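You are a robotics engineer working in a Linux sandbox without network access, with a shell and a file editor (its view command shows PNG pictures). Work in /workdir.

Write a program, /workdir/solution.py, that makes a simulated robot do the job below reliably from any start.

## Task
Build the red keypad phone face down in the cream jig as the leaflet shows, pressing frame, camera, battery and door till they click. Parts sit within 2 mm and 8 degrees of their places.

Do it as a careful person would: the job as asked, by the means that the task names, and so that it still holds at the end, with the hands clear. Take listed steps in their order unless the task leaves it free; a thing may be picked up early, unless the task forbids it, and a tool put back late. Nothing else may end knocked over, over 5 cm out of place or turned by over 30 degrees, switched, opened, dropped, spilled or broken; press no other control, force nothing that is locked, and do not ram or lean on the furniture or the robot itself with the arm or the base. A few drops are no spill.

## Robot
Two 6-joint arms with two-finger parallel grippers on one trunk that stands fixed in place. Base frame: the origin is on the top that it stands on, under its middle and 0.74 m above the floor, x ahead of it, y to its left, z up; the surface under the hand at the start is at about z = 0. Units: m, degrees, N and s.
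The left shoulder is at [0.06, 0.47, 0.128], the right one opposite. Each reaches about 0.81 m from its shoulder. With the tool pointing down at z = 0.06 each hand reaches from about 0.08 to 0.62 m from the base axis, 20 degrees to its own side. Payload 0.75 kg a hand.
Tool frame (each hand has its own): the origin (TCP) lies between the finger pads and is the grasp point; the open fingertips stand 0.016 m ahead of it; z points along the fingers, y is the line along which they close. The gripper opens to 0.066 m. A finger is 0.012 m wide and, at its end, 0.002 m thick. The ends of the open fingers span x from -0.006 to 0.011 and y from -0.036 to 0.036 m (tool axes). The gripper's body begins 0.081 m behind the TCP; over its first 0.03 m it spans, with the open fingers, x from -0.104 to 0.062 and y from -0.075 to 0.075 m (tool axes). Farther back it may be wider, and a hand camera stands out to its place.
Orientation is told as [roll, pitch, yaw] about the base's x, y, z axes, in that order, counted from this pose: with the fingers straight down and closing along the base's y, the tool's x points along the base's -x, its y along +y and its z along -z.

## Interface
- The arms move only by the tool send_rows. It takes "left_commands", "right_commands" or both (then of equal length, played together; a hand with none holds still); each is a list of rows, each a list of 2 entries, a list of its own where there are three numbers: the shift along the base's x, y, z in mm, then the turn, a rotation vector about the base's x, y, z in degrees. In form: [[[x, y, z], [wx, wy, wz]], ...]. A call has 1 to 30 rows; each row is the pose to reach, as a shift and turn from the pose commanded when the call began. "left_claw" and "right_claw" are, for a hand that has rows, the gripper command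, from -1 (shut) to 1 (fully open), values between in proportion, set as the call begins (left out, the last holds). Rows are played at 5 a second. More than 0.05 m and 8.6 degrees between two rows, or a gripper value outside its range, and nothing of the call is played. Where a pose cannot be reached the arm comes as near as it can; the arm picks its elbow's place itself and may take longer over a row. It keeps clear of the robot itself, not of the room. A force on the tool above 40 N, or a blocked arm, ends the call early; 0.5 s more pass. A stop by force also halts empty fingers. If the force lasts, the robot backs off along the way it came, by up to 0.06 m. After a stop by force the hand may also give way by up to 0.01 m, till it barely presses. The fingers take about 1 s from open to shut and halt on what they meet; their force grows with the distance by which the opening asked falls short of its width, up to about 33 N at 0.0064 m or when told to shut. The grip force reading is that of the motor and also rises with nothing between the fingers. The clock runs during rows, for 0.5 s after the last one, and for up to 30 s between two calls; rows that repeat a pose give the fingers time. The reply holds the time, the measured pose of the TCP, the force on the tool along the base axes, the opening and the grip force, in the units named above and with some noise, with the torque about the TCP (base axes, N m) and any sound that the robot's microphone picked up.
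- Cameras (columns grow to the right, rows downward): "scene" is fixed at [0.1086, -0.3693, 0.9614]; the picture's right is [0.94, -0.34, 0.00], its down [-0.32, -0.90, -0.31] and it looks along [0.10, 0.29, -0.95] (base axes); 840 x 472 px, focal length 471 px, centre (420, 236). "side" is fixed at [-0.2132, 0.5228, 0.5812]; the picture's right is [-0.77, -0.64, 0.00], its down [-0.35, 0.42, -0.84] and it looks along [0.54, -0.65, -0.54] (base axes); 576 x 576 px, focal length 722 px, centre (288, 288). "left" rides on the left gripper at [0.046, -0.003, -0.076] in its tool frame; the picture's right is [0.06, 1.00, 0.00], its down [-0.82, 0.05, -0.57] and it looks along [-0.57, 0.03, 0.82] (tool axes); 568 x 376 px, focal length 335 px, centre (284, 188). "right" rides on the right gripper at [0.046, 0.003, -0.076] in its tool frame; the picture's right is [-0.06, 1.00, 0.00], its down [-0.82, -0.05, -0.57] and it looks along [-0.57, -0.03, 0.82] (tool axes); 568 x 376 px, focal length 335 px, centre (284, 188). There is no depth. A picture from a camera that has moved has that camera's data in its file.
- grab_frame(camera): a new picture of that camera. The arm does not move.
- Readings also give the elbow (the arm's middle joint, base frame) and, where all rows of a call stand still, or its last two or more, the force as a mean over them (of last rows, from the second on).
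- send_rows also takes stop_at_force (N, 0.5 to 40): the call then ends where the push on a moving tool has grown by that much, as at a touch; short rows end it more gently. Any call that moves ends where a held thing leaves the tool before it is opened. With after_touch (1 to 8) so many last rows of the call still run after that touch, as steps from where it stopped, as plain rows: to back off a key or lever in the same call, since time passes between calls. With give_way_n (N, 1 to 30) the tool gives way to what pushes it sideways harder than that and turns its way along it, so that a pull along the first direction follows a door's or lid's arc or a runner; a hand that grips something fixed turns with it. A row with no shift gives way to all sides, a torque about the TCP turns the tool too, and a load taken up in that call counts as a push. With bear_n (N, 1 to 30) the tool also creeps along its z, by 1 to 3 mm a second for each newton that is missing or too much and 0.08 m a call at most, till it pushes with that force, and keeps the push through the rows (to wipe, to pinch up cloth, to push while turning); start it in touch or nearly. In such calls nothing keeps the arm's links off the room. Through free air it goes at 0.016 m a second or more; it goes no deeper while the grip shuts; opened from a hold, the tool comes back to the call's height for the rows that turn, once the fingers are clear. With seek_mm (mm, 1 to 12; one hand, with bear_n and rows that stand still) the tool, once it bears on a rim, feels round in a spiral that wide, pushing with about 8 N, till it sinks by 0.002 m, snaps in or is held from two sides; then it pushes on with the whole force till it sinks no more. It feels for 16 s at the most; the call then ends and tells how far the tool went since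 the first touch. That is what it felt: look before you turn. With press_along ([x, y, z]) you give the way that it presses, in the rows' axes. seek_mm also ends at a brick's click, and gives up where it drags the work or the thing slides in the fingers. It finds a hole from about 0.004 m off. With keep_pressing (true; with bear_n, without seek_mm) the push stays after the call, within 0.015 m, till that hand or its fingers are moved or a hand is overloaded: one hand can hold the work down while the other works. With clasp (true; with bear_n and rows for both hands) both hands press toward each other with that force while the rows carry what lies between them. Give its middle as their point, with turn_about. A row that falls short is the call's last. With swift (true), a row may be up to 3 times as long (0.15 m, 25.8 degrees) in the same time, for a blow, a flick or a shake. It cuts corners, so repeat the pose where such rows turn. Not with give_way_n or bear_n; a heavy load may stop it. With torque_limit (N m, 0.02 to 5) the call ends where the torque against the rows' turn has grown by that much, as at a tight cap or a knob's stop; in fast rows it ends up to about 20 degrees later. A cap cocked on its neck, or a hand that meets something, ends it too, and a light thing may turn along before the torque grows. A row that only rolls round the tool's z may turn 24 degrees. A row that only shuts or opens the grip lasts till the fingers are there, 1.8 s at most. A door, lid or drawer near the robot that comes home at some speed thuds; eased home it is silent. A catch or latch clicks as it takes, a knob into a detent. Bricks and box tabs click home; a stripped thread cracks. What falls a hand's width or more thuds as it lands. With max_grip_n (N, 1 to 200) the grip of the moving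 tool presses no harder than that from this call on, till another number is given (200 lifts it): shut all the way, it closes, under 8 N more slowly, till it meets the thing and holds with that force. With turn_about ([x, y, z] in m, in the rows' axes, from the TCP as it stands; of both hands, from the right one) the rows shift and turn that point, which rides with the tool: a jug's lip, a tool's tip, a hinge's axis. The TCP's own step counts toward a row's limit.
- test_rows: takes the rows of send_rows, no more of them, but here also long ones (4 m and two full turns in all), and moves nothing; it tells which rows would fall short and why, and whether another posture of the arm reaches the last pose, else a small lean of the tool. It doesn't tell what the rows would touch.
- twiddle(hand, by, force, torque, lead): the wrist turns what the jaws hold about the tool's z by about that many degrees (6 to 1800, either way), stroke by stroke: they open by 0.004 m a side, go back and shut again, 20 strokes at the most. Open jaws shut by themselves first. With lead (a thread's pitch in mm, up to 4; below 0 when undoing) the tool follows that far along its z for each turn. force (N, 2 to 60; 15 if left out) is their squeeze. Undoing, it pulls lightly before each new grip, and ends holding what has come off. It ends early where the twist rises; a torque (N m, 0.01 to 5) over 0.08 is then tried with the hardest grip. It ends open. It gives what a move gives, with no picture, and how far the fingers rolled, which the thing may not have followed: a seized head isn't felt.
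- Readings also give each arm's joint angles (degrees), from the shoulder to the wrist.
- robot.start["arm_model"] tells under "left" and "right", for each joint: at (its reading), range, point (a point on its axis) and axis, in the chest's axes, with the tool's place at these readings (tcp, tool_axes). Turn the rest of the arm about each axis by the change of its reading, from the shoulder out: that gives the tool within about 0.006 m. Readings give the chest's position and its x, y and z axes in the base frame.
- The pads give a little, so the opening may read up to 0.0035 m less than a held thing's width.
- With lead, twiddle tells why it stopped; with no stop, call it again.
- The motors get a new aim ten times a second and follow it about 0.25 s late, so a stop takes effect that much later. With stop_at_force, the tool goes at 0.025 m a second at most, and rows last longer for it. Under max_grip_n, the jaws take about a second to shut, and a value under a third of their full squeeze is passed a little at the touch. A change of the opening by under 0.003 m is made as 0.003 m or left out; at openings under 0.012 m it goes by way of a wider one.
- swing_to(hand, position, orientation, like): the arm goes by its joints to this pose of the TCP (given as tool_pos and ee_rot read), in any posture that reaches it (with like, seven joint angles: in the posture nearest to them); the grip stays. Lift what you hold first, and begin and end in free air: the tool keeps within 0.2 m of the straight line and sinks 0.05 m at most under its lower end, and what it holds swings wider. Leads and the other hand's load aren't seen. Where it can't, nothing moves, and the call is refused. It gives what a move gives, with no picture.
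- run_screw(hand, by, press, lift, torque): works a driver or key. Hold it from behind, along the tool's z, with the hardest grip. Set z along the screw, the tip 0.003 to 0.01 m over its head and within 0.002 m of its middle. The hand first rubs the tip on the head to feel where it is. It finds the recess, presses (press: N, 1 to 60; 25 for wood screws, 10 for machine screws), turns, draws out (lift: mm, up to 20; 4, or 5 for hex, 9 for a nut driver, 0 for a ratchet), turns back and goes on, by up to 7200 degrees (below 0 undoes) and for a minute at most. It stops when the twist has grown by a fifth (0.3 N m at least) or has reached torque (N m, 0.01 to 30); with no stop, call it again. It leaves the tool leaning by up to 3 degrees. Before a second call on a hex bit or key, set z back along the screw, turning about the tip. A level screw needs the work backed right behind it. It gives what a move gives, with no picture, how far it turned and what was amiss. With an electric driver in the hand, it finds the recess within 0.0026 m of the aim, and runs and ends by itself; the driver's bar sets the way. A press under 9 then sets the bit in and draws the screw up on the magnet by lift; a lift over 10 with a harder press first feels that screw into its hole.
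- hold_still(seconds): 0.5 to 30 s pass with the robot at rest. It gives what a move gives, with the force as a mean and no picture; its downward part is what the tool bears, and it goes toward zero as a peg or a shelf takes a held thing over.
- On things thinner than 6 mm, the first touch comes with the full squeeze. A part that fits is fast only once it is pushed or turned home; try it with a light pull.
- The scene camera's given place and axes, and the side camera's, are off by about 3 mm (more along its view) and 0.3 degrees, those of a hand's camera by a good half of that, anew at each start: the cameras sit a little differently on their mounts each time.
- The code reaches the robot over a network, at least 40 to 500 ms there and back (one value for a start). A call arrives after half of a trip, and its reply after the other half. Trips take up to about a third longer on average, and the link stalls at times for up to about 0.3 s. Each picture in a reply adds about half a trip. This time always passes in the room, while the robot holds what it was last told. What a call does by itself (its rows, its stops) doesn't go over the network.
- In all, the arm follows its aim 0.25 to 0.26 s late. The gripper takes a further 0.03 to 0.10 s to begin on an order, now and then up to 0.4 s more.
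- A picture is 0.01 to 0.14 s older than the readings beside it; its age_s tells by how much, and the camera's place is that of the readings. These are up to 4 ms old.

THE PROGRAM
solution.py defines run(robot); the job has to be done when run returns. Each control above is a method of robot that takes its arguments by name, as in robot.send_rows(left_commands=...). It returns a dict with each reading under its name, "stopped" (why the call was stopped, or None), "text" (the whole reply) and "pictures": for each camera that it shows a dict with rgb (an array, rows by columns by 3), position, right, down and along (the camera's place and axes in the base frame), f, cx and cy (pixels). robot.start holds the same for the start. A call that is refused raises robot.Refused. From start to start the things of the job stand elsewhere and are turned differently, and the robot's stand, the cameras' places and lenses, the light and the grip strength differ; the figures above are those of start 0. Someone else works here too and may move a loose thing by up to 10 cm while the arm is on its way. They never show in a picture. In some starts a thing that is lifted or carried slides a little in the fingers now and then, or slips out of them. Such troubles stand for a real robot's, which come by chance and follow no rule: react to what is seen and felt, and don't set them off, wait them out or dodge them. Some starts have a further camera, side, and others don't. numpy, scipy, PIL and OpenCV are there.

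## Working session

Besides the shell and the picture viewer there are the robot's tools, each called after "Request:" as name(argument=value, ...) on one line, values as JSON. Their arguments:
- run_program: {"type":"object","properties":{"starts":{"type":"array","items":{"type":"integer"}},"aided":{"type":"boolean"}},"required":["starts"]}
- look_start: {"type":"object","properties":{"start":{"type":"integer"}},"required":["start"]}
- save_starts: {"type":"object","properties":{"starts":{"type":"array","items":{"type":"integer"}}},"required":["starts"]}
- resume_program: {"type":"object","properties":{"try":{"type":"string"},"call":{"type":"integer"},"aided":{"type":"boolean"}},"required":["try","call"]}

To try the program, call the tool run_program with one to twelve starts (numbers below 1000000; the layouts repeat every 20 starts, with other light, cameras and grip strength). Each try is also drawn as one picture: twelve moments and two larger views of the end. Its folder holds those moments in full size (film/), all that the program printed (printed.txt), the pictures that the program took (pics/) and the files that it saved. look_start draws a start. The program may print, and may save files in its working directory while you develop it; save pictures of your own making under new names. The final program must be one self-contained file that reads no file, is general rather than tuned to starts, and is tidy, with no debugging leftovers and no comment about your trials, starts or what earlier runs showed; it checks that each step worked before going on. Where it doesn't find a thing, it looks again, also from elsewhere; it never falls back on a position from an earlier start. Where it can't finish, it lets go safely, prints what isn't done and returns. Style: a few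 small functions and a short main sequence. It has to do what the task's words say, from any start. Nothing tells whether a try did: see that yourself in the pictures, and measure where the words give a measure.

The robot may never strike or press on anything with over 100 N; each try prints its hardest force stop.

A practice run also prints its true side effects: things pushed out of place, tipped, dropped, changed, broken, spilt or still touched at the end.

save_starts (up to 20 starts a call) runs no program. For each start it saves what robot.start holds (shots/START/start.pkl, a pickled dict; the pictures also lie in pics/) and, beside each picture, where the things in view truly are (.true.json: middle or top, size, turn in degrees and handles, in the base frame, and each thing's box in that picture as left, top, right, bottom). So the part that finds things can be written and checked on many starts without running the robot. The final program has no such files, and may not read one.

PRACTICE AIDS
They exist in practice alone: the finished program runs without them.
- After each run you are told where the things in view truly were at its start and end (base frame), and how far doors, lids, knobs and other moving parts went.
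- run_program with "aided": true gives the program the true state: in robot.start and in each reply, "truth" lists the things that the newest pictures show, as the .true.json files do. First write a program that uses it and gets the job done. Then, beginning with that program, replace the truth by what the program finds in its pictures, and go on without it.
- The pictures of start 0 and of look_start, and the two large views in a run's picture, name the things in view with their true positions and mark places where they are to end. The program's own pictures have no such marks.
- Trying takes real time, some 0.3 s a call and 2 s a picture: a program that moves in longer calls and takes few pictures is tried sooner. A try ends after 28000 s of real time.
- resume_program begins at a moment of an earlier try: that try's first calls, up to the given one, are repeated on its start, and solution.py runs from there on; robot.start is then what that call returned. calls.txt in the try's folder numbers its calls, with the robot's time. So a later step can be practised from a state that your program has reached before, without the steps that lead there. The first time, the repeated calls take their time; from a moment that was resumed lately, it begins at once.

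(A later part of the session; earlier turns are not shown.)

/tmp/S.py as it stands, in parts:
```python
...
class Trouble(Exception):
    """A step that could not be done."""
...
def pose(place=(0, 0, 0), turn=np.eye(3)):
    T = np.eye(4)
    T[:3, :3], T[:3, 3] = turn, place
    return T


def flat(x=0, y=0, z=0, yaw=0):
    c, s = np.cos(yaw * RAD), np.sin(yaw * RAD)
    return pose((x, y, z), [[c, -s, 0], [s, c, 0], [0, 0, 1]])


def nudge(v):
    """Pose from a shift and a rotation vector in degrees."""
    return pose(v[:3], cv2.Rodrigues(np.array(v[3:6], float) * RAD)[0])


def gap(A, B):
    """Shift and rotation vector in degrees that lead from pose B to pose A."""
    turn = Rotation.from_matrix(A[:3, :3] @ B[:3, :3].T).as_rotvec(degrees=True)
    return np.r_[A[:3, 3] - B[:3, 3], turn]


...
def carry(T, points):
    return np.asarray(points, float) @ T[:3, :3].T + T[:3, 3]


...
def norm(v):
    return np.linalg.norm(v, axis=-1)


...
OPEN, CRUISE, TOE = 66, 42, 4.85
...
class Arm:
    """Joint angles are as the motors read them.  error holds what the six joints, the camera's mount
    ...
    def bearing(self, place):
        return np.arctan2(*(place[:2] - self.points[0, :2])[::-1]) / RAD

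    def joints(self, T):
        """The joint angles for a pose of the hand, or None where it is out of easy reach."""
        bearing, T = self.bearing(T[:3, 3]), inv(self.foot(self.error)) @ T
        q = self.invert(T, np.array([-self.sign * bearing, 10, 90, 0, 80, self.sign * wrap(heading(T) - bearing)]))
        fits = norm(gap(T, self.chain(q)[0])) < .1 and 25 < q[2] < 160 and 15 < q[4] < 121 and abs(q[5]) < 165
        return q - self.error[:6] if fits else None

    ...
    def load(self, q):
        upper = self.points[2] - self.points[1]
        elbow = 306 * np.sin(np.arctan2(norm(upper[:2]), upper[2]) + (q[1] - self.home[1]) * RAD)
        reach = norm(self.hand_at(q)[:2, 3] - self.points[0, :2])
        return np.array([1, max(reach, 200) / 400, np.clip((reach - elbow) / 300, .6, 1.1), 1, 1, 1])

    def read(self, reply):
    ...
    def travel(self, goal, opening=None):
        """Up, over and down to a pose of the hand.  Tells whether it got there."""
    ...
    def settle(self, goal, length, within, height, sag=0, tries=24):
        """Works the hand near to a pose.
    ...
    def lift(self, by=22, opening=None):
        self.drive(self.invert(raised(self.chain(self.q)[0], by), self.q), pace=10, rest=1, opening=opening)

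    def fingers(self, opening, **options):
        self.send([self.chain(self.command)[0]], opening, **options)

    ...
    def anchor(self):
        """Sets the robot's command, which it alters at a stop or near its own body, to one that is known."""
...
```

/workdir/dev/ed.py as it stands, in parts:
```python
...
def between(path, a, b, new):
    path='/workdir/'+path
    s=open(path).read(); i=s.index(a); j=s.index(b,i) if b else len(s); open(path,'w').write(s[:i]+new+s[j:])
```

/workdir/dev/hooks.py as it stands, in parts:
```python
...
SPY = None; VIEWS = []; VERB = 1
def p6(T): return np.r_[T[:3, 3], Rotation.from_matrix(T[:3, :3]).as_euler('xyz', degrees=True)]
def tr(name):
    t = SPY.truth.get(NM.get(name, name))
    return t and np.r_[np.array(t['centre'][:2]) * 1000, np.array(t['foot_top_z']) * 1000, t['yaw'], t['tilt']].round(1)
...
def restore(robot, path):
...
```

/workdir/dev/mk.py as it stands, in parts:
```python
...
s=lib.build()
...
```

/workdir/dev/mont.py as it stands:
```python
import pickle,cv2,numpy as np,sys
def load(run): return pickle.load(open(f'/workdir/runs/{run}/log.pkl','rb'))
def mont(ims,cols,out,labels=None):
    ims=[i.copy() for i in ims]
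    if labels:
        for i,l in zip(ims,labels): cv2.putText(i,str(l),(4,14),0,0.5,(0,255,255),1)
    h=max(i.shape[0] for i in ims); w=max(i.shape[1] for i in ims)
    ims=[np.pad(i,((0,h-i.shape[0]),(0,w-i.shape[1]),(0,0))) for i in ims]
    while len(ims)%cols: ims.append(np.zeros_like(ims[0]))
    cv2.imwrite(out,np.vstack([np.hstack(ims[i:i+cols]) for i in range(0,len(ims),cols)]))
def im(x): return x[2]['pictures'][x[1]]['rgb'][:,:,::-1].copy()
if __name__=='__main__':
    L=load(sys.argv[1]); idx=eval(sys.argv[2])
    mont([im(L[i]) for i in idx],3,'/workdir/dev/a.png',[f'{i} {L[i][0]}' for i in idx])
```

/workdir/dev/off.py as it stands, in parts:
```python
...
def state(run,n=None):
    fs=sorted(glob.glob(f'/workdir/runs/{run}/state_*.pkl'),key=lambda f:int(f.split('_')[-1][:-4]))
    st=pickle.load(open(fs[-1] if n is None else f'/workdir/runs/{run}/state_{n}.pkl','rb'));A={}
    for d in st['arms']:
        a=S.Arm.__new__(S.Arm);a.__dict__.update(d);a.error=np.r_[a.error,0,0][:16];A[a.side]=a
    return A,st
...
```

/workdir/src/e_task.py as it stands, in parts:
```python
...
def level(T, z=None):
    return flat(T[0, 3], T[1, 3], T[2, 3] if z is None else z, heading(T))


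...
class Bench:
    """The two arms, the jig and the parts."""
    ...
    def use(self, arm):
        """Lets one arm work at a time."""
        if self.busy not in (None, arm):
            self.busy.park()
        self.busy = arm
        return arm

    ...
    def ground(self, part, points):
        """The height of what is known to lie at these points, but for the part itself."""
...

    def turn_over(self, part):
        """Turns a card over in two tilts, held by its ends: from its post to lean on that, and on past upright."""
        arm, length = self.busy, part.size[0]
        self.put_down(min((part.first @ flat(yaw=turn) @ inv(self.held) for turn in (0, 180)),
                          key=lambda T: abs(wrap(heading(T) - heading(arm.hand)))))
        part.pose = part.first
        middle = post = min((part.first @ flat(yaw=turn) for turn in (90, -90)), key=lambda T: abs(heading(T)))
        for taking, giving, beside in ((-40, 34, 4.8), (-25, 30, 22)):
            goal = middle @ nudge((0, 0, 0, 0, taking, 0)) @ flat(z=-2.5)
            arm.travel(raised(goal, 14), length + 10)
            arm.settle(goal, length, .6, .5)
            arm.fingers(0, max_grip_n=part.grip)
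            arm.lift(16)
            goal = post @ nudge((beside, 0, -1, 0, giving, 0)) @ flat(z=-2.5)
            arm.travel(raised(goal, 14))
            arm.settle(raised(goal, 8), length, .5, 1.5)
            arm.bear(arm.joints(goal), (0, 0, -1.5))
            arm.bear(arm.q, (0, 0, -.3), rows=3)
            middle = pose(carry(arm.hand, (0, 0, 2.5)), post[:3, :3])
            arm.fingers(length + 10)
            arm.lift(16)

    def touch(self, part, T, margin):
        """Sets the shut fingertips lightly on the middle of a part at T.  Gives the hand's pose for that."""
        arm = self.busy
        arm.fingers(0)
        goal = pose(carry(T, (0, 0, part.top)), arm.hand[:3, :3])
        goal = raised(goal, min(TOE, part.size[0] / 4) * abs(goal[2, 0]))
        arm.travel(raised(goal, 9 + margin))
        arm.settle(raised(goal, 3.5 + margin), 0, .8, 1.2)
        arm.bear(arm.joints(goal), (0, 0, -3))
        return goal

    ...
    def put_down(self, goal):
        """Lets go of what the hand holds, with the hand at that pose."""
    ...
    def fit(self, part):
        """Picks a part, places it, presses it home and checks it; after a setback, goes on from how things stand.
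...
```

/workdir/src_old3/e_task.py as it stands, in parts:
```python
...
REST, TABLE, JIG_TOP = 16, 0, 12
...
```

```bash
cd /workdir; cat src/d_arm.py; cat dev/mk.py dev/x2.py dev/x13.py; cat dev/sum.sh sum.sh 2>/dev/null
```

```text
# ---------------------------------------------------------------- an arm
# The hand's origin lies between the ends of the fingers.  With the fingers straight down its z is up,
# they close along its y, and its camera rides on the -x side.

HAND = pose((3.4, 0, 16), np.diag([-1., 1, -1]))
JOINTS = [0, 1, 3, 4, 5, 6]
OPEN, CRUISE, TOE = 66, 42, 4.85
SPRINGS = np.array([43, 265, 227, 10.4, 37, 10.4]) * RAD    # N m a degree
# How far the command lies from a joint that turns down (row 0) or up (row 1), for its load.
PLAY = np.array([[-.36, -1.65, -1.15, -.1, -.15, -.25], [.38, -.3, -.05, .1, .15, .25]])
BLADE = np.array([(-TOE, -.1, 0), (TOE, -.1, 0), (30, 6.9, 69), (-TOE, 2, 0), (-14.5, 22.9, 48)])
KNUCKLE = np.array([(-16, 9, 46), (-16, 60, 46), (33, 6, 66), (33, 60, 66)])
BULK = np.array([(x, y, z) for x, w, z in ((0, 38, 0), (-62, 75, 97), (107, 75, 97)) for y in (-w, w)])
WAIST = np.array([(x, y, z) for x, w, z in ((-35, 0, 0), (-62, 25, 80), (-40, 75, 65), (30, 75, 65), (107, 30, 97))
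                  for y in (-w, w)])


def finger(points, opening, side):
    return (points + (0, opening / 2, 0)) * (1, side, 1)


def finger_edges(opening):
    rows = []
    for side in (1, -1):
        toe, heel, root, corner, ridge = finger(BLADE, opening, side)
        for a, b, count in ((toe, heel, 10), (heel, .7 * root + .3 * heel, 20), (.6 * ridge + .4 * corner, corner, 14)):
            rows.append(line(*(a, b)[::side], LIGHTER, count=count)[1:-1])
    return np.vstack(rows)


def lowest(T, opening=0):
    """The height of the fingertips' lowest corner, for a hand at T."""
    return T[2, 3] - TOE * abs(T[2, 0]) - opening / 2 * abs(T[2, 1])


def cruising(T):
    """A pose of the hand, raised till the open fingers clear all that lies about."""
    return raised(T, max(0, CRUISE - lowest(T, OPEN)))


class Arm:
    """Joint angles are as the motors read them.  error holds what the six joints, the camera's mount
    (shift and turn) and the arm's foot (lean and shift) are off by."""

    def __init__(self, robot, side):
        self.robot, self.side, self.sign = robot, side, 1 if side == "left" else -1
        model, chest = robot.start["arm_model"][side], np.array(robot.start["chest position"])
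        self.q = self.home = np.array(model["at"])[JOINTS]
        self.limits = np.array(model["range"])[JOINTS].T
        self.points = 1000 * (np.array(model["point"])[JOINTS] + chest)
        self.axes = np.array(model["axis"])[JOINTS]
        self.axes /= norm(self.axes)[:, None]
        turn = Rotation.from_matrix(np.transpose(model["tool_axes"])).as_matrix()
        self.end = pose(1000 * (model["tcp"] + chest), turn) @ HAND
        self.mount = inv(self.end) @ camera_pose(robot.start["pictures"][side])
        self.error, self.play, self.pitches, self.clicks = np.zeros(16), PLAY.copy(), [], 0
        self.read(robot.start)
        self.command = self.q + self.play.mean(0) * self.load(self.q)

    def chain(self, q):
        """The hand's pose at these joint angles, and its shift and turn for a degree of each."""
        T, points, axes = np.eye(4), [], []
        for point, axis, angle in zip(self.points, self.axes, q - self.home):
            points.append(carry(T, point))
            axes.append(T[:3, :3] @ axis)
            turn = cv2.Rodrigues(axis * angle * RAD)[0]
            T = T @ pose(point - turn @ point, turn)
        T = T @ self.end
        return T, np.c_[np.cross(axes, T[:3, 3] - points) * RAD, axes].T

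    def invert(self, T, q):
        for _ in range(30):
            now, J = self.chain(q)
            miss = gap(T, now)
            if abs(miss).max() < .002:
                break
            step = np.linalg.solve(J.T @ J + .003 * np.eye(6), J.T @ miss)
            q = np.clip(q + step * min(1, 20 / abs(step).max()), *self.limits)
        return q

    def foot(self, error):
        return flat(*error[14:]) @ nudge((*self.points[0], *error[12:14], 0)) @ pose(-self.points[0])

    def hand_at(self, q, error=None):
        error = self.error if error is None else error
        return self.foot(error) @ self.chain(q + error[:6])[0]

    def camera_at(self, q, error):
        return self.hand_at(q, error) @ self.mount @ nudge(error[6:12])

    @property
    def hand(self):
        return self.hand_at(self.q)

    def bearing(self, place):
        return np.arctan2(*(place[:2] - self.points[0, :2])[::-1]) / RAD

    def joints(self, T):
        """The joint angles for a pose of the hand, or None where it is out of easy reach."""
        bearing, T = self.bearing(T[:3, 3]), inv(self.foot(self.error)) @ T
        q = self.invert(T, np.array([-self.sign * bearing, 10, 90, 0, 80, self.sign * wrap(heading(T) - bearing)]))
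        fits = norm(gap(T, self.chain(q)[0])) < .1 and 25 < q[2] < 160 and 15 < q[4] < 121 and abs(q[5]) < 165
        return q - self.error[:6] if fits else None

    def intrusion(self, T):
        """How far a hand at T reaches toward the pole in the robot's middle, its own shoulder and the leaflet."""
        points = carry(T, np.vstack([BULK, (BULK[2:] + BULK[[3, 5, 2, 4]]) / 2]))
        shoulder = norm(carry(inv(self.foot(self.error)) @ T, WAIST)[:, :2] - self.points[0, :2])
        return (3 * max(0, np.max(70 - norm(points[:, :2]))) + 3 * max(0, np.max(88 - shoulder))
                + max(0, np.max(points[:, 0] - 440 - .45 * points[:, 2])) / 2)

    def load(self, q):
        upper = self.points[2] - self.points[1]
        elbow = 306 * np.sin(np.arctan2(norm(upper[:2]), upper[2]) + (q[1] - self.home[1]) * RAD)
        reach = norm(self.hand_at(q)[:2, 3] - self.points[0, :2])
        return np.array([1, max(reach, 200) / 400, np.clip((reach - elbow) / 300, .6, 1.1), 1, 1, 1])

    def read(self, reply):
        self.reply, key = reply, self.side + "_"
        turn = Rotation.from_euler("xyz", reply[key + "ee_rot"], degrees=True).as_matrix() @ HAND[:3, :3]
        T = pose(1000 * np.array(reply[key + "tool_pos"]), turn) @ HAND
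        q = np.array(reply[key + "joint angles"])[JOINTS]
        now, J = self.chain(q)
        self.q = q + np.linalg.solve(J.T @ J + np.eye(6), J.T @ gap(T, now))
        self.opening = 1000 * reply[key + "gripper_width"]
        self.clicks += any("heard" in line and ("snap" in line or "click" in line) for line in reply["text"].split("\n"))

    def send(self, path, opening=None, **options):
        """Plays hand poses, as the motors would read them."""
        if opening is not None:
            options[self.side + "_claw"] = float(np.clip(2 * opening / OPEN - 1, -1, 1))
        for first in range(0, len(path), 30):
            part, start = path[first:first + 30], self.chain(self.command)[0] @ inv(HAND)
            rows = [gap(T @ inv(HAND), start).reshape(2, 3).tolist() for T in part]
            self.read(self.robot.send_rows(**{self.side + "_commands": rows}, **options))
            if self.reply["stopped"]:
                self.command = self.q
                raise Setback(self.reply["stopped"])
            self.command = self.invert(part[-1], self.q)

    def leg(self, start, end, pace):
        """Poses between two sets of joint angles, eased at both ends and never sagging below the line."""
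        low, high = self.chain(start)[0][2, 3], self.chain(end)[0][2, 3]
        for count in itertools.count(1):
            shares = np.cumsum(np.minimum(np.minimum(np.arange(count) + 1, count - np.arange(count)), 2.5))
            path = [self.chain(start)[0]]
            for share in shares / shares[-1]:
                T = self.chain(start + share * (end - start))[0]
                path.append(raised(T, max(0, low + share * (high - low) - T[2, 3])))
            steps = np.array([gap(a, b) for a, b in zip(path, path[1:])])
            if norm(steps[:, :3]).max() < pace and norm(steps[:, 3:]).max() < 8:
                return path[1:]

    def drive(self, *waypoints, pace=40, rest=0, opening=None):
        """Goes through sets of joint angles, leading each joint by what friction and weight hold it back."""
        path, q, command, self.pitches = [], self.q, self.command, []
        for goal in waypoints:
            lead = np.where(goal > q, self.play[1], self.play[0]) * self.load(goal)
            aim = np.where(abs(goal - q) > .012, goal + lead, command)
            path += self.leg(command, aim, pace)
            q, command = goal, aim
        self.send(path + path[-1:] * rest, opening)

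    def travel(self, goal, opening=None):
        """Up, over and down to a pose of the hand.  Tells whether it got there."""
        if self.joints(goal) is None:
            raise Setback("a place is out of the %s arm's reach" % self.side)
        for _ in range(2):
            far = norm(gap(self.hand, goal)[:2]) > 15 or norm(gap(self.hand, goal)[3:]) > 10
            ends = [cruising(T) for T in (self.hand, goal) if far and lowest(T, OPEN) < CRUISE - 5] + [goal]
            self.drive(*(q for q in map(self.joints, ends) if q is not None), rest=1, opening=opening)
            if norm(gap(self.hand, goal)[:2]) < 9 and norm(gap(self.hand, goal)[3:]) < 5:
                return True
            self.anchor()
        return False

    def near(self, goal, length, within, height, sag=0):
        """Whether the ends of a thing of that length in the hand are so near to where they should be."""
        x, y, z, *turn = gap(self.hand, goal)
        x, y = abs(carry(flat(yaw=-heading(goal)), (x, y, 0))[:2])
        beside = max(x, y + length / 2 * RAD * abs(turn[2]))
        return beside < within and -height - sag < z < height and np.abs(turn).max() < 1.2

    def settle(self, goal, length, within, height, sag=0, tries=24):
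        """Works the hand near to a pose.

        The motors' aim scatters whenever it changes, most when the hand is told to turn.  So the hand is
        turned first, and then shifted by short pushes, between which friction holds the joints."""
        for attempt in range(tries):
            if self.near(goal, length, within, height, sag):
                return True
            miss = abs(gap(self.hand, goal))
            if attempt > 2 and miss.max() > 9:
                raise Setback("the arm does not follow")
            skew = length / 2 * RAD * miss[5]
            if not self.pitches or skew > .8 * within or miss[3:].max() > 1 or miss[:3].max() > 5:
                self.turn(goal)
            else:
                self.push(goal[:3, 3], within - skew, height)
        return False

    def turn(self, goal):
        aim = self.invert(inv(self.foot(self.error)) @ goal, self.q + self.error[:6]) - self.error[:6]
        play = self.play * self.load(aim)
        hold = aim + play.mean(0)
        lead = np.where(abs(aim - self.q) > .25, aim + np.where(aim > self.q, play[1], play[0]), hold)
        lead[5] = aim[5] + np.sign(aim - self.q)[5] * .7
        self.send(self.leg(self.command, lead, 8) + [self.chain(hold)[0]] * 4)
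        self.pitches = [hold[1] + hold[2] + self.q[4]]

    def push(self, place, within, height):
        """One push toward a place, with the hand's commanded turn, and so its pitch, kept as it is."""
        q, play, pitch = self.q, (self.play * self.load(self.q))[:, :3], np.mean(self.pitches[-4:])
        J, miss = self.chain(q)[1][:3], place - self.hand[:3, 3]
        slack = pitch - q[4] - np.sum((q[:3] + play.mean(0))[1:])
        waist, wrist = np.linalg.solve(J[:2, [0, 4]], miss[:2])
        if abs(miss[2]) < .8 * height and abs(slack - wrist) < .35:
            step, share = np.array([waist, 0, 0]), np.array([0, .6, .4])
            hold = q[:3] + step + play.mean(0) + share * (slack - wrist)
            pulse = hold - share * .2 * np.sign(wrist) * (abs(wrist) * 3.8 > .6 * within)
        else:
            step = np.linalg.solve(J[:, :3] - np.outer(J[:, 4], (0, 1, 1)), miss - slack * J[:, 4])
            hold = q[:3] + step + play.mean(0)
            pulse = hold - (0, 0, .25 * np.sign(step[1]))
        needed, way = abs(step) > (.09 * within, .03, .1), np.int32(step > 0)
        pulse = np.where(needed, q[:3] + step + play[way, range(3)], pulse)
        turn, kept = self.chain(self.command)[0][:3, :3], self.pitches
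        self.send([pose(self.chain(np.r_[a, q[3], pitch - a[1] - a[2], q[5]])[0][:3, 3], turn)
                   for a in (pulse, pulse, hold, hold)])
        short = step - (self.q - q)[:3]
        stuck = short * step > .75 * step ** 2
        self.play[way, range(3)] += needed * np.clip(.35 * short + .04 * np.sign(short) * stuck, -.08, .08)
        self.play = np.clip(self.play, PLAY - .25, PLAY + .25)
        self.pitches = kept + [hold[1] + hold[2] + self.q[4] + .12 * np.tanh(2.5 * np.sum((pulse - hold)[1:]))]

    def bear(self, q, force, rows=6):
        """Winds up the joints' springs so that the fingertips, at these joint angles, exert that force."""
        wound = self.chain(q + self.error[:6])[1][:3].T @ force / RAD / 1000 / SPRINGS
        play = self.play * self.load(q)
        aim = q + wound + play.mean(0) + np.tanh(wound / .05) * (play[1] - play[0]) / 2
        start = self.command
        self.send([self.chain(start + share * (aim - start))[0] for share in np.arange(1, rows + 1) / rows])

    def drag(self, way, sink):
        """Draws what the fingertips bear on along a way, by a growing pull, till it is there or sinks so far."""
        start, unit, pull, done, aside = self.hand, way / (norm(way) + 1e-9), .25, 0, 0
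        for _ in range(12 + int(norm(way) / 1.5)):
            ahead, force = unit * np.clip(norm(way) - done, 0, 2.5) - aside / 2, pull * unit - np.tanh(aside / 4)
            self.bear(self.invert(flat(*ahead) @ self.chain(self.q)[0], self.q), (*force, -3), rows=2)
            gone = gap(self.hand, start)
            pull, done = pull + .25 * (gone[:2] @ unit < done + 1), gone[:2] @ unit
            aside = gone[:2] - done * unit
            if done > norm(way) + 1 or gone[2] < -sink or pull > 2.8:
                break

    def lift(self, by=22, opening=None):
        self.drive(self.invert(raised(self.chain(self.q)[0], by), self.q), pace=10, rest=1, opening=opening)

    def fingers(self, opening, **options):
        self.send([self.chain(self.command)[0]], opening, **options)

    def look(self):
        view = View(self.robot.grab_frame(camera=self.side)["pictures"][self.side])
        view.pose = self.camera_at(self.q, self.error)
        hidden = [carry(self.hand, finger(body, self.opening, side)) for body in (BLADE, KNUCKLE) for side in (1, -1)]
        view.bare = view.without()
        return view.without(*hidden)

    def vantage(self, place, distance, yaw=0, pitch=0, roll=0):
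        """The hand's pose from which its camera looks at a place; yaw counts from the arm's bearing."""
        turn = Rotation.from_euler("xyz", (roll, pitch, self.bearing(place) + yaw), degrees=True).as_matrix()
        return pose(place, turn) @ pose(-carry(self.mount, (0, 0, distance)))

    def anchor(self):
        """Sets the robot's command, which it alters at a stop or near its own body, to one that is known."""
        standing = self.q + self.play.mean(0) * self.load(self.q)
        if abs(self.command - standing).max() > 1.2:
            self.command = standing
        T = self.chain(self.command)[0]
        with contextlib.suppress(self.robot.Refused):
            self.read(self.robot.swing_to(
                hand=self.side, position=((T @ inv(HAND))[:3, 3] / 1000).tolist(),
                like=list(self.reply[self.side + "_joint angles"]),
                orientation=Rotation.from_matrix(T[:3, :3]).as_euler("xyz", degrees=True).tolist()))

    def park(self):
        """Draws back beside its own shoulder."""
        self.travel(flat(250, 390 * self.sign, 190, -20 * self.sign), OPEN)
        self.anchor()
import sys,lib
s=lib.build()
if sys.argv[1:]!=['final']:
    s+=open('/workdir/dev/hooks.py').read()+(open(sys.argv[1]).read() if sys.argv[1:] else '')
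open('/workdir/solution.py','w').write(s);compile(s,'s','exec');print(len(s.split('\n')),'lines')
VERB = 1
_cal = calibrate
after(Bench, 'survey', lambda r, n0, s: print('survey', [p.name for p in s.parts if p.pose is None]))
BASE = 595; RUN, ST, END = '049_start45', 577, 630
def main(robot):
    b = restore(robot, '/workdir/runs/%s/state_%d.pkl' % (RUN, ST)); arm = b.busy = b.arms[1]; arm.read(robot.start)
    arm.command = arm.q.copy(); arm.lift(5); arm.anchor()
    p = b.parts[10]; p.first = pickle.load(open('/workdir/runs/%s/state_%d.pkl' % (RUN, END), 'rb'))['firsts'][10]; p.taker = arm; p.pose = level(arm.hand, 8)
    b.fit(p); b.use(None)
_to = Bench.turn_over
def turn_over(s, p):
    arm = s.busy; old = arm.settle
    def settle(*a, **k):
        r = old(*a, **k); arm.look(); T = {t['name']: t for t in SPY.last['truth']}; t = T.get('small parts rest')
        print('     step', p6(inv(p.first) @ arm.hand).round(1), 'op %.1f' % arm.opening, 'grip', arm.reply['right_grasp_force'], 'card', tr(p.name), 'plate', t and (t['centre'], t['yaw'])); return r
    arm.settle = settle
    try: return _to(s, p)
    finally: del arm.settle
Bench.turn_over = turn_over
def turn_over(s, p):
    global NT
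    NT += 1
    if NT > 1: raise Trouble('enough')
    arm = s.busy; old = arm.fingers
    def fingers(*a, **k):
        old(*a, **k); arm.look(); T = {t['name']: t for t in SPY.last['truth']}; t = T.get('small parts rest')
        print('     step', SPY.n, p6(inv(p.first @ flat(yaw=90)) @ arm.hand).round(1), 'op %.1f' % arm.opening, 'grip', arm.reply['right_grasp_force'], 'card', tr(p.name), 'plate', t and (t['centre'], t['yaw']))
    arm.fingers = fingers
    try: return _to(s, p)
    finally: del arm.fingers
NT = 0; Bench.turn_over = turn_over
#!/bin/bash
python judge.py $(cd ../runs; ls -d $1*) | cut -c1-170; for r in ../runs/$1*; do echo "$(basename $r): $(grep -E "Setback|Stopped|built|REFUSED|Trace|Error" $r/printed.txt | sed 's/Setback with the //; s/stopped in row.*the held thing left.*/SLIP/; s/Not fitted.*//' | cut -c1-70 | uniq -c | sed 's/^ *//' | tr '\n' '|')"; done
```

```bash
cd /workdir/dev; cat hooks.py; cat off.py | head -60; cat lib.py; cat ed.py; ls ../shots | head -30
```

```text
# ======== dev hooks
import pickle, time, os, traceback
np.set_printoptions(precision=2, suppress=True, linewidth=200)
NM={'display':'display module','keymat':'rubber keymat','circuit board':'keypad circuit board','camera':'camera module','SIM card':'sim card','battery':'keypad battery'}
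class Spy:
    def __init__(s, robot):
        s.r, s.start, s.Refused, s.n, s.truth, s.t = robot, robot.start, robot.Refused, BASE, {}, 0
        s.f = open('calls.pkl', 'wb'); pickle.dump(('start', {}, robot.start), s.f)
    def __getattr__(s, name):
        def call(**kw):
            try: r = getattr(s.r, name)(**kw)
            except s.Refused as e:
                s.n += 1; print('   REFUSED', name, e); pickle.dump((name, kw, None), s.f); raise
            s.n += 1; s.last = r; s.t = r.get('t', s.t); pickle.dump((name, kw, r), s.f); s.f.flush()
            for t in r.get('truth') or []: s.truth[t['name']] = t
            extra = [l for l in r['text'].split('\n') if not l.startswith(('t:', 'left', 'right', 'chest', 'stops so far')) and l.strip()]
            if name != 'grab_frame' and (extra or r['stopped']): print('   ! #%d' % s.n, name, r['stopped'], extra)
            return r
        return call
SPY = None; VIEWS = []; VERB = 1
def p6(T): return np.r_[T[:3, 3], Rotation.from_matrix(T[:3, :3]).as_euler('xyz', degrees=True)]
def tr(name):
    t = SPY.truth.get(NM.get(name, name))
    return t and np.r_[np.array(t['centre'][:2]) * 1000, np.array(t['foot_top_z']) * 1000, t['yaw'], t['tilt']].round(1)
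def after(owner, name, fn):
    old = owner[name] if isinstance(owner, dict) else getattr(owner, name)
    def new(*a, **k):
        n0 = SPY.n; r = old(*a, **k); fn(r, n0, *a, **k); return r
    if isinstance(owner, dict): owner[name] = new
    else: setattr(owner, name, new)
LAST = [0, 0]; SIGHTS = []
def _s(r, n0, s, view, edges, guess, *a, **k):
    LAST[:] = s, guess; SIGHTS.append(s)
    if VERB > 1: print('     sight n%d score %.2f shown %.2f' % (len(edges), s.score, s.shown), local_gap(s.pose, guess))
after(Sighting, '__init__', _s)
after(Arm, 'settle', lambda r, n0, s, goal, *a, **k: VERB and print('   settle %s %d calls' % (r, SPY.n - n0), local_gap(s.hand, goal)))
INH = [None]
after(globals(), 'in_hand', lambda r, n0, *a: INH.__setitem__(0, r))
SEAT = [None]
after(Bench, 'seat', lambda r, n0, *a: SEAT.__setitem__(0, r))
after(Bench, 'aim', lambda r, n0, s, p: VERB and print('   aim #%d' % SPY.n, '%.2f' % INH[0].score, 'hold', p6(s.held), 'on seat', local_gap(s.busy.hand @ s.held, SEAT[0]), 'base', p6(p.base.built)[[0, 1, 5]], 'true', tr(p.name)))
after(Arm, 'look', lambda r, n0, s: VIEWS.append((SPY.n - BASE, s.side, s.q.copy(), s.opening, r.pose)))
after(globals(), 'calibrate', lambda r, n0, arm, jig: print('cal', arm.side, arm.error, p6(arm.jig), 't', SPY.t))
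after(Bench, 'locate', lambda r, n0, s, p: print(' located #%d' % SPY.n, p.name, s.busy.side, p6(p.pose)[[0, 1, 2, 5]], 'true', tr(p.name)))
after(Bench, 'pick', lambda r, n0, s, p: print(' picked #%d' % SPY.n, 'width %.1f' % s.busy.opening, 'force', s.busy.reply[s.busy.side + '_grasp_force'], 'hold', p6(s.held)))
after(globals(), 'recognise', lambda r, n0, v, p, *a, **k: VERB and print('   rec #%d' % SPY.n, p.name, r and '%.2f' % r.score, r and p6(r.pose)))
after(Bench, 'inspect', lambda r, n0, s, p: print(' inspect #%d' % SPY.n, 'miss %.2f' % r[1], ' '.join('%.2f' % x.score for x in SIGHTS[-2:]), p6(p.offset)[[0, 1, 5]], 'true', tr(p.name)))
after(Bench, 'press', lambda r, n0, s, p, *a: print(' press #%d' % SPY.n, 'height %.2f' % r, 'F', FORCE[-2]))
after(globals(), 'triangulate', lambda r, n0, *a: VERB and print('   tri %.2f' % r[1], p6(r[0])))
FORCE = []; FITS = []
after(Arm, 'bear', lambda r, n0, s, q, f, *a, **k: FORCE.append(-f[2]))
def _f(r, n0, s, p):
    if p in FITS: return print("RECHECK #%d" % SPY.n, p.name)
    FITS.append(p); print('FIT #%d t%.0f' % (SPY.n, SPY.t), p.name); save(s)
after(Bench, 'fit', _f)
def save(b):
    r = b.robot; b.robot = None
    for a in b.arms: a.robot = None
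    import io
    st = dict(arms=[dict(a.__dict__) for a in b.arms], busy=b.busy and b.busy.side, plates=b.plates, takers=[t.taker and t.taker.side for t in b.parts], firsts=[t.first for t in b.parts], things=[(t.pose, t.built if t.fitted or not t.base else None) for t in [b.jig] + b.parts])
    pickle.dump(st, open('state_%d.pkl' % (SPY.n), 'wb')); b.robot = r
    for a in b.arms: a.robot = r
def restore(robot, path):
    st = pickle.load(open(path, 'rb')); b = Bench.__new__(Bench); b.robot = robot; b.jig, b.parts = kit(); b.held = b.taken = None; b.misses = 0; b.arms = []; b.plates = st.get('plates', [])
    for t, T in zip(b.parts, st.get('firsts', [])): t.first = T
    for d in st['arms']:
        a = Arm.__new__(Arm); a.__dict__.update(d); a.robot = robot; a.clicks = 0; a.error = np.r_[a.error, 0, 0][:16]; b.arms.append(a)
    for t, s in zip(b.parts, st.get('takers', [])): t.taker = {a.side: a for a in b.arms}.get(s)
    b.busy = {a.side: a for a in b.arms}.get(st['busy'])
    for t, (T, B) in zip([b.jig] + b.parts, st['things']):
        t.pose = T
        if t.base and B is not None: t.fitted, t.offset = True, level(inv(t.base.built @ t.seat) @ B, 0)
    return b
BASE = 0; final_run = run; main = None
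def run(robot):
    global SPY
    SPY = Spy(robot); t0 = time.time()
    try: (main or final_run)(SPY)
    except Exception: print(traceback.format_exc()[-1200:])
    pickle.dump(VIEWS, open('views.pkl', 'wb')); print('calls', SPY.n, 'sim', SPY.t, 'real %.0f' % (time.time() - t0), 'cpu %.0f' % time.process_time(), 'fitted', len(FITS), ' ' * 3000)

def orbit(b, arm, places, stances, dist=128):
    b.use(arm)
    for place in places:
        for st in stances:
            goal = arm.vantage(carry(arm.jig, place), dist, *st)
            goal = raised(goal, max(0, 36 - goal[2, 3]))
            if arm.joints(goal) is not None and not arm.intrusion(goal): arm.travel(goal, OPEN); arm.look()
_drag = Arm.drag
def drag(s, way, sink):
    H = s.hand; old = s.bear; log = []
    def b(*a, **k): old(*a, **k); log.append(gap(s.hand, H)[:3])
    s.bear = b
    try: return _drag(s, way, sink)
    finally: del s.bear; print('   drag', way, len(log), log[-1])
Arm.drag = drag
after(Bench,'shove',lambda r,n0,s,p,*a: print(' shoved #%d'%SPY.n,p.name,p6(p.pose)[[0,1,2,5]]))
import lib;S=lib.module()
import pickle,numpy as np,cv2,glob,types
from scipy.spatial.transform import Rotation
np.set_printoptions(precision=2,suppress=True,linewidth=200)
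def p6(T): return np.r_[T[:3,3],Rotation.from_matrix(T[:3,:3]).as_euler('xyz',degrees=True)]
def calls(run):
    out=[];f=open(f'/workdir/runs/{run}/calls.pkl','rb')
    while True:
        try: out.append(pickle.load(f))
        except Exception: return out
def views(run): return pickle.load(open(f'/workdir/runs/{run}/views.pkl','rb'))
def state(run,n=None):
    fs=sorted(glob.glob(f'/workdir/runs/{run}/state_*.pkl'),key=lambda f:int(f.split('_')[-1][:-4]))
    st=pickle.load(open(fs[-1] if n is None else f'/workdir/runs/{run}/state_{n}.pkl','rb'));A={}
    for d in st['arms']:
        a=S.Arm.__new__(S.Arm);a.__dict__.update(d);a.error=np.r_[a.error,0,0][:16];A[a.side]=a
    return A,st
def view(C,rec,arm=None):
    n,side,q,op,T=rec;v=S.View(C[n][2]['pictures'][side]);v.pose=T if arm is None else arm.camera_at(q,arm.error)
    if arm is None: return v
    v.bare=v.without();H=arm.hand_at(q)
    return v.without(*[S.carry(H,S.finger(b,op,s)) for b in(S.BLADE,S.KNUCKLE) for s in(1,-1)])
def bgr(v,g=.8): return np.ascontiguousarray((np.clip(v.image,0,1)**g*255).astype('u1')[:,:,::-1])
def overlay(v,items,box=None,k=2,g=.8):
    a=bgr(v,g);a[v.clear<.5]//=2
    x0,y0,x1,y1=box or (0,0,a.shape[1],a.shape[0]);a=cv2.resize(a[y0:y1,x0:x1],None,fx=k,fy=k,interpolation=cv2.INTER_CUBIC)
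    for edges,T in items:
        Tc=S.inv(v.pose)@T;d,J,sh,ok=S.trace(v,edges,Tc,1.5)
        for u,e,o,s in zip(v.pixels(S.carry(Tc,S.facing(edges,S.inv(Tc)[:3,3]))),d,ok,sh):
            if s: cv2.circle(a,tuple(np.round(((u-(x0,y0)+.5)*k-.5)*16).astype(int).tolist()),14,(0,255,0) if o and abs(e)<.7 else (0,0,255),-1,cv2.LINE_AA,4)
    return a
from mont import mont
def rect(v,T,z,box,k=10,g=.6):
    x0,x1,y0,y1=box
    X,Y=np.meshgrid(np.arange(x0,x1,1/k),np.arange(y1,y0,-1/k));P=np.stack([X,Y,0*X+z],-1)
    a=S.lookup(v.image,v.pixels(S.carry(S.inv(v.pose)@T,P)));a=np.ascontiguousarray((np.clip(a,0,1)**g*255).astype('u1')[:,:,::-1])
    for x in range(int(np.ceil(x0)),int(x1)+1):
        u=int((x-x0)*k);cv2.line(a,(u,0),(u,9 if x%5==0 else 4),(0,255,255),1)
        if x%10==0: cv2.putText(a,str(x),(u-8,22),0,.4,(0,255,255),1)
    for y in range(int(np.ceil(y0)),int(y1)+1):
        u=int((y1-y)*k);cv2.line(a,(0,u),(9 if y%5==0 else 4,u),(0,255,255),1)
        if y%10==0: cv2.putText(a,str(y),(11,u+4),0,.4,(0,255,255),1)
    return a
def jigviews(run,stn=None,lo=0):
    """views of a run with pose given in the jig's frame"""
    C=calls(run);A,st=state(run,stn);jig,_=S.kit();out=[]
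    for rec in views(run):
        if rec[0]<lo: continue
        arm=A[rec[1]];v=view(C,rec,arm);j=S.Sighting(v,jig.edges,arm.jig,(1.5,1.5,1,.3,.3,.5),(6,4,3,2,1.5,1.5))
        v.pose=S.inv(j.pose)@v.pose;v.n=rec[0];v.j=j;v.off=S.local_gap(j.pose,arm.jig);out.append(v)
    return out
def fitedges(vs,f,x0,free=None,T=np.eye(4),verbose=True):
    x=np.array(x0,float);free=list(range(len(x))) if free is None else free
    for reach in (5,3,2,1.5,1.5):
        rows=[];rhs=[];E=f(*x);tot=0
        for v in vs:
            Tc=S.inv(v.pose)@T;d,J,sh,ok=S.trace(v,E,Tc,reach);eye=S.inv(Tc)[:3,3];P=S.facing(E,eye);tot+=sh.sum()
            cols=[]
            for i in free:
                y=x.copy();y[i]+=1e-3;E2=f(*y)
import glob,sys,types
def build(pattern='[a-z]_*.py'):
    return ''.join(open(f).read() for f in sorted(glob.glob('/workdir/src/'+pattern)))
def module():
    m=types.ModuleType('S');sys.modules['S']=m;open('/tmp/S.py','w').write(build());exec(compile(build(),'/tmp/S.py','exec'),m.__dict__);return m
def sub(path, old, new, count=1):
    path='/workdir/'+path
    s=open(path).read(); assert old in s, (path, old); open(path,'w').write(s.replace(old,new,count))
def between(path, a, b, new):
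    path='/workdir/'+path
    s=open(path).read(); i=s.index(a); j=s.index(b,i) if b else len(s); open(path,'w').write(s[:i]+new+s[j:])
0
1
10
11
12
13
14
15
16
17
18
19
2
3
4
5
6
7
8
9
```

```bash
cd /workdir/dev; cat > h1.py <<'E'
from off import *
A,st=state('049_start45',577)
print({k:(a.limits, a.points) for k,a in A.items()})
for t in (50,55,62):
  for x,z in ((200,150),(200,200),(260,150),(260,200),(260,250),(320,200)):
    for g,k in (('right','left'),):
        G,K=A[g],A[k]
        M=S.flat(x,0,z,90*G.sign)
        o=[G.joints(M@S.nudge((0,0,0,0,t,0))@S.flat(yaw=y)) for y in (90,-90)]
        print(t,x,z,g,[None if q is None else q.round(0) for q in o],K.joints(M@S.nudge((0,0,0,0,-t,0))),K.joints(M@S.nudge((0,0,0,0,-t,0))@S.flat(z=40)) is not None)
E
python h1.py
```

```text
{'left': (array([[-175., -104.,    2., -175., -105., -175.],
       [ 175.,   70.,  178.,  175.,  126.,  175.]]), array([[ 59.9, 470. ,  80. ],
       [ 59.9, 470. , 128. ],
       [124.1, 393.2, 417. ],
       [250.3, 242.2, 452.7],
       [313.4, 166.7, 470.5],
       [311.9, 168.4, 365.8]])), 'right': (array([[-175., -104.,    2., -175., -105., -175.],
       [ 175.,   70.,  178.,  175.,  126.,  175.]]), array([[  59.9, -470. ,   80. ],
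       [  59.9, -470. ,  128. ],
       [ 142.8, -364.5,  402.9],
       [ 266.4, -207.3,  407.2],
       [ 328.1, -128.7,  409.4],
       [ 326.9, -130.4,  304.7]]))}
50 200 150 right [array([ 66.,   2., 115.,  49.,  22.,  25.]), array([  68.,    2.,  116.,   49.,   21., -154.])] [ 63.8    0.97 115.58  53.73  25.75 -64.19] True
50 200 200 right [array([ 66.,  -1., 109.,  36.,  29.,  40.]), array([  68.,   -2.,  110.,   35.,   28., -139.])] [ 63.77  -2.6  109.58  41.    32.62 -49.84] True
50 260 150 right [array([ 58.,   7., 108.,  52.,  29.,  18.]), array([  59.,    7.,  109.,   52.,   28., -161.])] [ 55.19   6.   109.11  56.66  32.8  -71.77] True
50 260 200 right [array([ 58.,   4., 102.,  42.,  35.,  30.]), array([  59.,    3.,  103.,   41.,   34., -149.])] [ 55.15   2.68 103.2   46.56  38.9  -59.55] True
50 260 250 right [array([58.,  2., 95., 35., 42., 40.]), array([  59.,    1.,   96.,   34.,   42., -139.])] [ 55.12   0.83  95.75  39.66  46.02 -50.41] True
50 320 200 right [array([51., 11., 94., 44., 42., 25.]), array([  52.,   10.,   95.,   43.,   41., -154.])] [ 47.96   9.24  94.58  48.72  45.28 -64.84] True
55 200 150 right [array([ 66.,   2., 119.,  69.,  20.,   6.]), None] [ 62.94   0.52 119.34  73.15  23.42 -83.7 ] True
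55 200 200 right [array([ 66.,  -2., 113.,  50.,  25.,  26.]), array([  67.,   -3.,  114.,   49.,   24., -152.])] [ 62.91  -3.61 113.73  54.38  28.23 -63.13] True
55 260 150 right [array([ 57.,   7., 112.,  67.,  28.,   3.]), None] [ 54.15   5.62 112.78  71.49  31.13 -86.63] True
55 260 200 right [array([ 57.,   3., 106.,  53.,  32.,  19.]), array([  58.,    2.,  107.,   53.,   31., -161.])] [ 54.12   1.78 107.29  58.28  35.53 -71.09] True
55 260 250 right [array([ 57.,   1., 100.,  44.,  38.,  31.]), array([  58.,    0.,  100.,   43.,   37., -148.])] [ 54.09  -0.58 100.3   48.73  41.49 -59.14] True
55 320 200 right [array([50., 10., 98., 54., 39., 16.]), None] [ 46.85   8.39  98.68  58.88  42.38 -74.71] True
62 200 150 right [array([ 65.,   2., 123.,  98.,  22., -24.]), None] [  61.84    0.78  124.07  102.45   25.1  -113.23] True
62 200 200 right [array([ 65.,  -3., 118.,  75.,  22.,   1.]), None] [ 61.8   -4.21 119.03  79.72  25.4  -88.43] True
62 260 150 right [array([ 56.,   7., 116.,  88.,  29., -18.]), None] [  52.83    5.92  117.33   93.06   32.38 -108.36] True
62 260 200 right [array([ 56.,   3., 112.,  73.,  30.,  -1.]), None] [ 52.8    1.3  112.47  77.77  33.62 -90.44] True
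62 260 250 right [array([ 56.,  -0., 105.,  60.,  33.,  15.]), None] [ 52.76  -1.81 106.12  64.72  37.12 -74.73] True
62 320 200 right [array([ 48.,   9., 103.,  70.,  37.,  -0.]), None] [ 45.45   7.95 103.8   74.87  40.68 -90.38] True
```

```bash
cd /workdir/dev; cp -r ../src ../src_old6; cat > /tmp/e.py <<'E'
import sys; sys.path.insert(0,'/workdir/dev')
from ed import *
between('src/e_task.py','    def turn_over(self, part):','    def touch(self','''    def turn_over(self, part):
        """Turns a card over: the hands tilt toward each other, and the other one takes it by its ends and lays it down."""
        giver, taker = sorted(self.arms, key=lambda arm: arm is not self.busy)
        meeting = flat(230, 0, 220, 90 * giver.sign)
        giver.travel(meeting @ nudge((0, 0, 0, 0, 55, 0)) @ flat(yaw=-90 * giver.sign))
        goal = pose((giver.hand @ self.held)[:3, 3], meeting[:3, :3]) @ nudge((0, 0, 0, 0, -55, 0)) @ flat(z=-3)
        taker.travel(goal @ flat(z=30), OPEN)
        taker.look()
        taker.travel(goal)
        taker.settle(goal, 0, 1.5, 1.5, tries=4)
        taker.look()
        taker.fingers(0, max_grip_n=part.grip)
        taker.look()
        giver.fingers(part.size[1] + 10)
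        giver.travel(giver.hand @ flat(z=40))
        self.use(taker)
        taker.look()
        spots = [taker.jig @ flat(x, y) for x in range(-160, 161, 20) for y in range(-160, 161, 20)]
        ring = np.array(list(itertools.product((-40, -20, 0, 20, 40), (-40, -20, 0, 20, 40), [0])))
        spot = min(spots, key=lambda T: 100 * self.ground(part, carry(T, ring)).mean() + norm(gap(T, taker.jig)[:2]))
        part.pose = flat(*spot[:2, 3], TABLE, taker.bearing(spot[:3, 3]))
        self.put_down(part.pose @ nudge((0, 0, 3, 0, 18, 0)))

''')
E
python /tmp/e.py; cat > x13.py <<'E'
BASE = 595; RUN, ST, END = '049_start45', 577, 630
def main(robot):
    b = restore(robot, '/workdir/runs/%s/state_%d.pkl' % (RUN, ST)); arm = b.busy = b.arms[1]; arm.read(robot.start)
    arm.command = arm.q.copy(); arm.lift(5); arm.anchor()
    p = b.parts[10]; p.first = pickle.load(open('/workdir/runs/%s/state_%d.pkl' % (RUN, END), 'rb'))['firsts'][10]; p.taker = arm; p.pose = level(arm.hand, 8)
    b.fit(p); b.use(None)
_to = Bench.turn_over
def turn_over(s, p):
    global NT
    NT += 1
    if NT > 1: raise Trouble('enough')
    old = Arm.look
    def look(a):
        v = old(a); SPY.grab_frame(camera='scene')
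        print('     step', SPY.n, a.side, [(p6(x.hand).round(1), round(x.opening, 1)) for x in s.arms], 'card', tr(p.name)); return v
    Arm.look = look
    try: return _to(s, p)
    finally: Arm.look = old
NT = 0; Bench.turn_over = turn_over
E
python mk.py x13.py
```

```text
1387 lines
```

Request:
resume_program(try="049_start45", call=595, aided=true)

```text
start 45: the program ran to its end; ended at 1170 s after 186 calls; force stops 3, the hardest at 41 N; side effects: none; picture: runs/053_start45/film.png
truly, at the start (base frame, m): front housing middle [0.232, 0.215, 0.02], turned -89.0 degrees; rubber keymat middle [0.31, 0.253, 0.018], turned -89.0 degrees; display module middle [0.311, 0.177, 0.018], turned -89.0 degrees; earpiece middle [0.25, -0.12, 0.018], turned -107.0 degrees; microphone middle [0.236, -0.168, 0.018], turned -107.0 degrees; keypad circuit board middle [0.39, 0.217, 0.017], turned -89.0 degrees; loudspeaker middle [0.321, -0.142, 0.018], turned -107.0 degrees; vibration motor middle [0.305, -0.195, 0.018], turned -107.0 degrees; sim card middle [0.29, -0.243, 0.016], turned -107.0 degrees; middle frame middle [0.353, 0.044, 0.005], turned -89.0 degrees; camera module middle [0.221, -0.216, 0.019], turned -107.0 degrees; keypad battery middle [0.381, -0.213, 0.019], turned -107.0 degrees; battery door middle [0.441, 0.045, 0.004], turned -107.0 degrees; small parts rest middle [0.314, -0.192, 0.008], turned -107.0 degrees; housing parts rest middle [0.312, 0.216, 0.008], turned -89.0 degrees; button cap middle [0.34, 0.365, 0.015], turned -90.0 degrees
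truly, at the end (base frame, m): front housing middle [0.26, 0.01, 0.016], turned -90.0 degrees; loudspeaker middle [0.25, 0.05, 0.024], turned -91.0 degrees; sim card middle [0.259, 0.009, 0.022], turned -90.0 degrees; middle frame middle [0.26, 0.01, 0.02], turned -90.0 degrees; camera module middle [0.26, -0.032, 0.024], turned -90.0 degrees; keypad battery middle [0.38, -0.213, 0.019], turned -107.0 degrees; battery door middle [0.441, 0.045, 0.004], turned -107.0 degrees; charge indicator middle [0.235, 0.365, 0.014], turned -90.0 degrees; torch module middle [0.29, 0.365, 0.014], turned -90.0 degrees; spring plate middle [0.24, 0.46, 0.018], turned -90.0 degrees; copper contact plate middle [0.318, 0.46, 0.021], turned -90.0 degrees; button cap middle [0.34, 0.365, 0.015], turned -90.0 degrees; circuit parts rest middle [0.318, 0.425, 0.008], turned -90.0 degrees; port cover middle [0.395, 0.365, 0.02], turned -90.0 degrees; charging board middle [0.396, 0.46, 0.021], turned -90.0 degrees; housing parts rest middle [0.312, 0.217, 0.008], turned -90.0 degrees
```

```bash
cd /workdir; cut -c1-260 runs/053_start45/printed.txt | grep -v "^   settle\|^   rec\|^   tri" | head -60; ls runs/053_start45/pics | head -50
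```

```text
 located #602 SIM card right [ 257.71 -187.74    8.4   -61.48] true [ 261. -186.    8.    9.  -61.  180.]
     step 614 left [(array([229.6,  20.8, 244.4,   0.3, -55. , -90.5]), 66.0), (array([229.9,  -0.5, 227.1,  55.8,  -0.6,   0.1]), 14.6)] card [ 232.    1.  222.  235. -179.  124.]
     step 619 left [(array([231.6,  -2.3, 225.6,   0.3, -54.9, -90.5]), 66.0), (array([229.9,  -0.5, 227.1,  55.8,  -0.6,   0.1]), 14.6)] card [ 231.    1.  223.  237. -179.  124.]
   ! #620 send_rows stopped in row 1 (right hand): the held thing left the tool; the commanded pose is now the measured one ['stopped in row 1 (right hand): the held thing left the tool; the commanded pose is now the measured one']
Setback with the SIM card: stopped in row 1 (right hand): the held thing left the tool; the commanded pose is now the measured one
   REFUSED swing_to it found no way there; nothing moved
   ! #623 send_rows stopped in row 9 (left hand): the held thing left the tool; the commanded pose is now the measured one ['heard: thud', 'stopped in row 9 (left hand): the held thing left the tool; the commanded pose is now the measured one']
Setback with the SIM card: stopped in row 9 (left hand): the held thing left the tool; the commanded pose is now the measured one
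   ! #627 send_rows stopped in row 6 (right hand): the force on the tool passed its limit at 41 N (the readings are from after the stop) (hand on the other arm); the commanded pose is now the measured one ['stopped in row 6 (right hand): the force on the tool 
Setback with the SIM card: stopped in row 6 (right hand): the force on the tool passed its limit at 41 N (the readings are from after the stop) (hand on the other arm); the commanded pose is now the measured one
   ! #630 send_rows stopped in row 6 (right hand): the force on the tool passed its limit at 40 N (the readings are from after the stop) (hand on the other arm); the commanded pose is now the measured one ['stopped in row 6 (right hand): the force on the tool 
Setback with the SIM card: stopped in row 6 (right hand): the force on the tool passed its limit at 40 N (the readings are from after the stop) (hand on the other arm); the commanded pose is now the measured one
   ! #633 send_rows stopped in row 6 (right hand): the force on the tool passed its limit at 40 N (the readings are from after the stop) (hand on the other arm); the commanded pose is now the measured one ['stopped in row 6 (right hand): the force on the tool 
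Setback with the SIM card: stopped in row 6 (right hand): the force on the tool passed its limit at 40 N (the readings are from after the stop) (hand on the other arm); the commanded pose is now the measured one
   REFUSED swing_to it found no way there; nothing moved
 located #653 SIM card right [ -4.74 -98.78   1.4   41.83] true [  -2. -101.    0.    1.   43.    0.]
Setback with the SIM card: the fingers do not get round it
   REFUSED swing_to it found no way there; nothing moved
 located #688 SIM card right [ -4.69 -98.71   0.97  41.86] true [  -2. -101.    0.    1.   43.    0.]
   drag [ 90.28 -29.59] 42 [ 92.63 -28.5   -0.12]
 shoved #742 SIM card [  88.62 -127.39    0.97   41.86]
 located #747 SIM card right [  87.83 -128.94    0.65   52.06] true [  91. -130.    0.    1.   53.    0.]
 picked #757 width 14.6 force 3.3 hold [ -0.54   0.    -0.19   0.    -0.26 180.  ]
   aim #759 0.94 hold [ -0.51   0.03  -0.17  -0.    -0.13 179.89] on seat [ 1.09  0.83  7.78  0.03 -0.06 -0.33] base [ 0.44 -0.39  0.2 ] true [261.   9.  29.  30. -90.   0.]
   aim #766 0.97 hold [ -0.49  -0.01  -0.13  -0.02  -1.18 179.85] on seat [ 0.05  0.01  2.32  0.04 -1.08 -0.1 ] base [ 0.52 -0.41  0.19] true [260.  10.  23.  25. -90.   1.]
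 inspect #770 miss 0.17 1.00 1.00 [-0.17  0.06 -0.23] true [260.  10.  21.  22. -90.   0.]
 press #777 height -0.27 F 3
 inspect #779 miss 0.16 1.00 1.00 [ 0.16 -0.12 -0.17] true [259.   9.  21.  22. -90.   0.]
FIT #779 t1165 SIM card
calls 781 sim 1169.7 real 328 cpu 17 fitted 1                                                                                                                                                                                                                       
653_right.json
653_right.png
656_right.json
656_right.png
657_right.json
657_right.png
667_left.json
667_left.png
668_scene.json
668_scene.png
672_left.json
672_left.png
673_scene.json
673_scene.png
691_right.json
691_right.png
697_left.json
697_left.png
699_left.json
699_left.png
703_scene.json
703_scene.png
705_right.json
705_right.png
708_right.json
708_right.png
709_right.json
709_right.png
740_right.json
740_right.png
743_right.json
743_right.png
747_right.json
747_right.png
800_right.json
800_right.png
804_right.json
804_right.png
805_right.json
805_right.png
816_right.json
816_right.png
823_right.json
823_right.png
827_right.json
827_right.png
836_right.json
836_right.png
```

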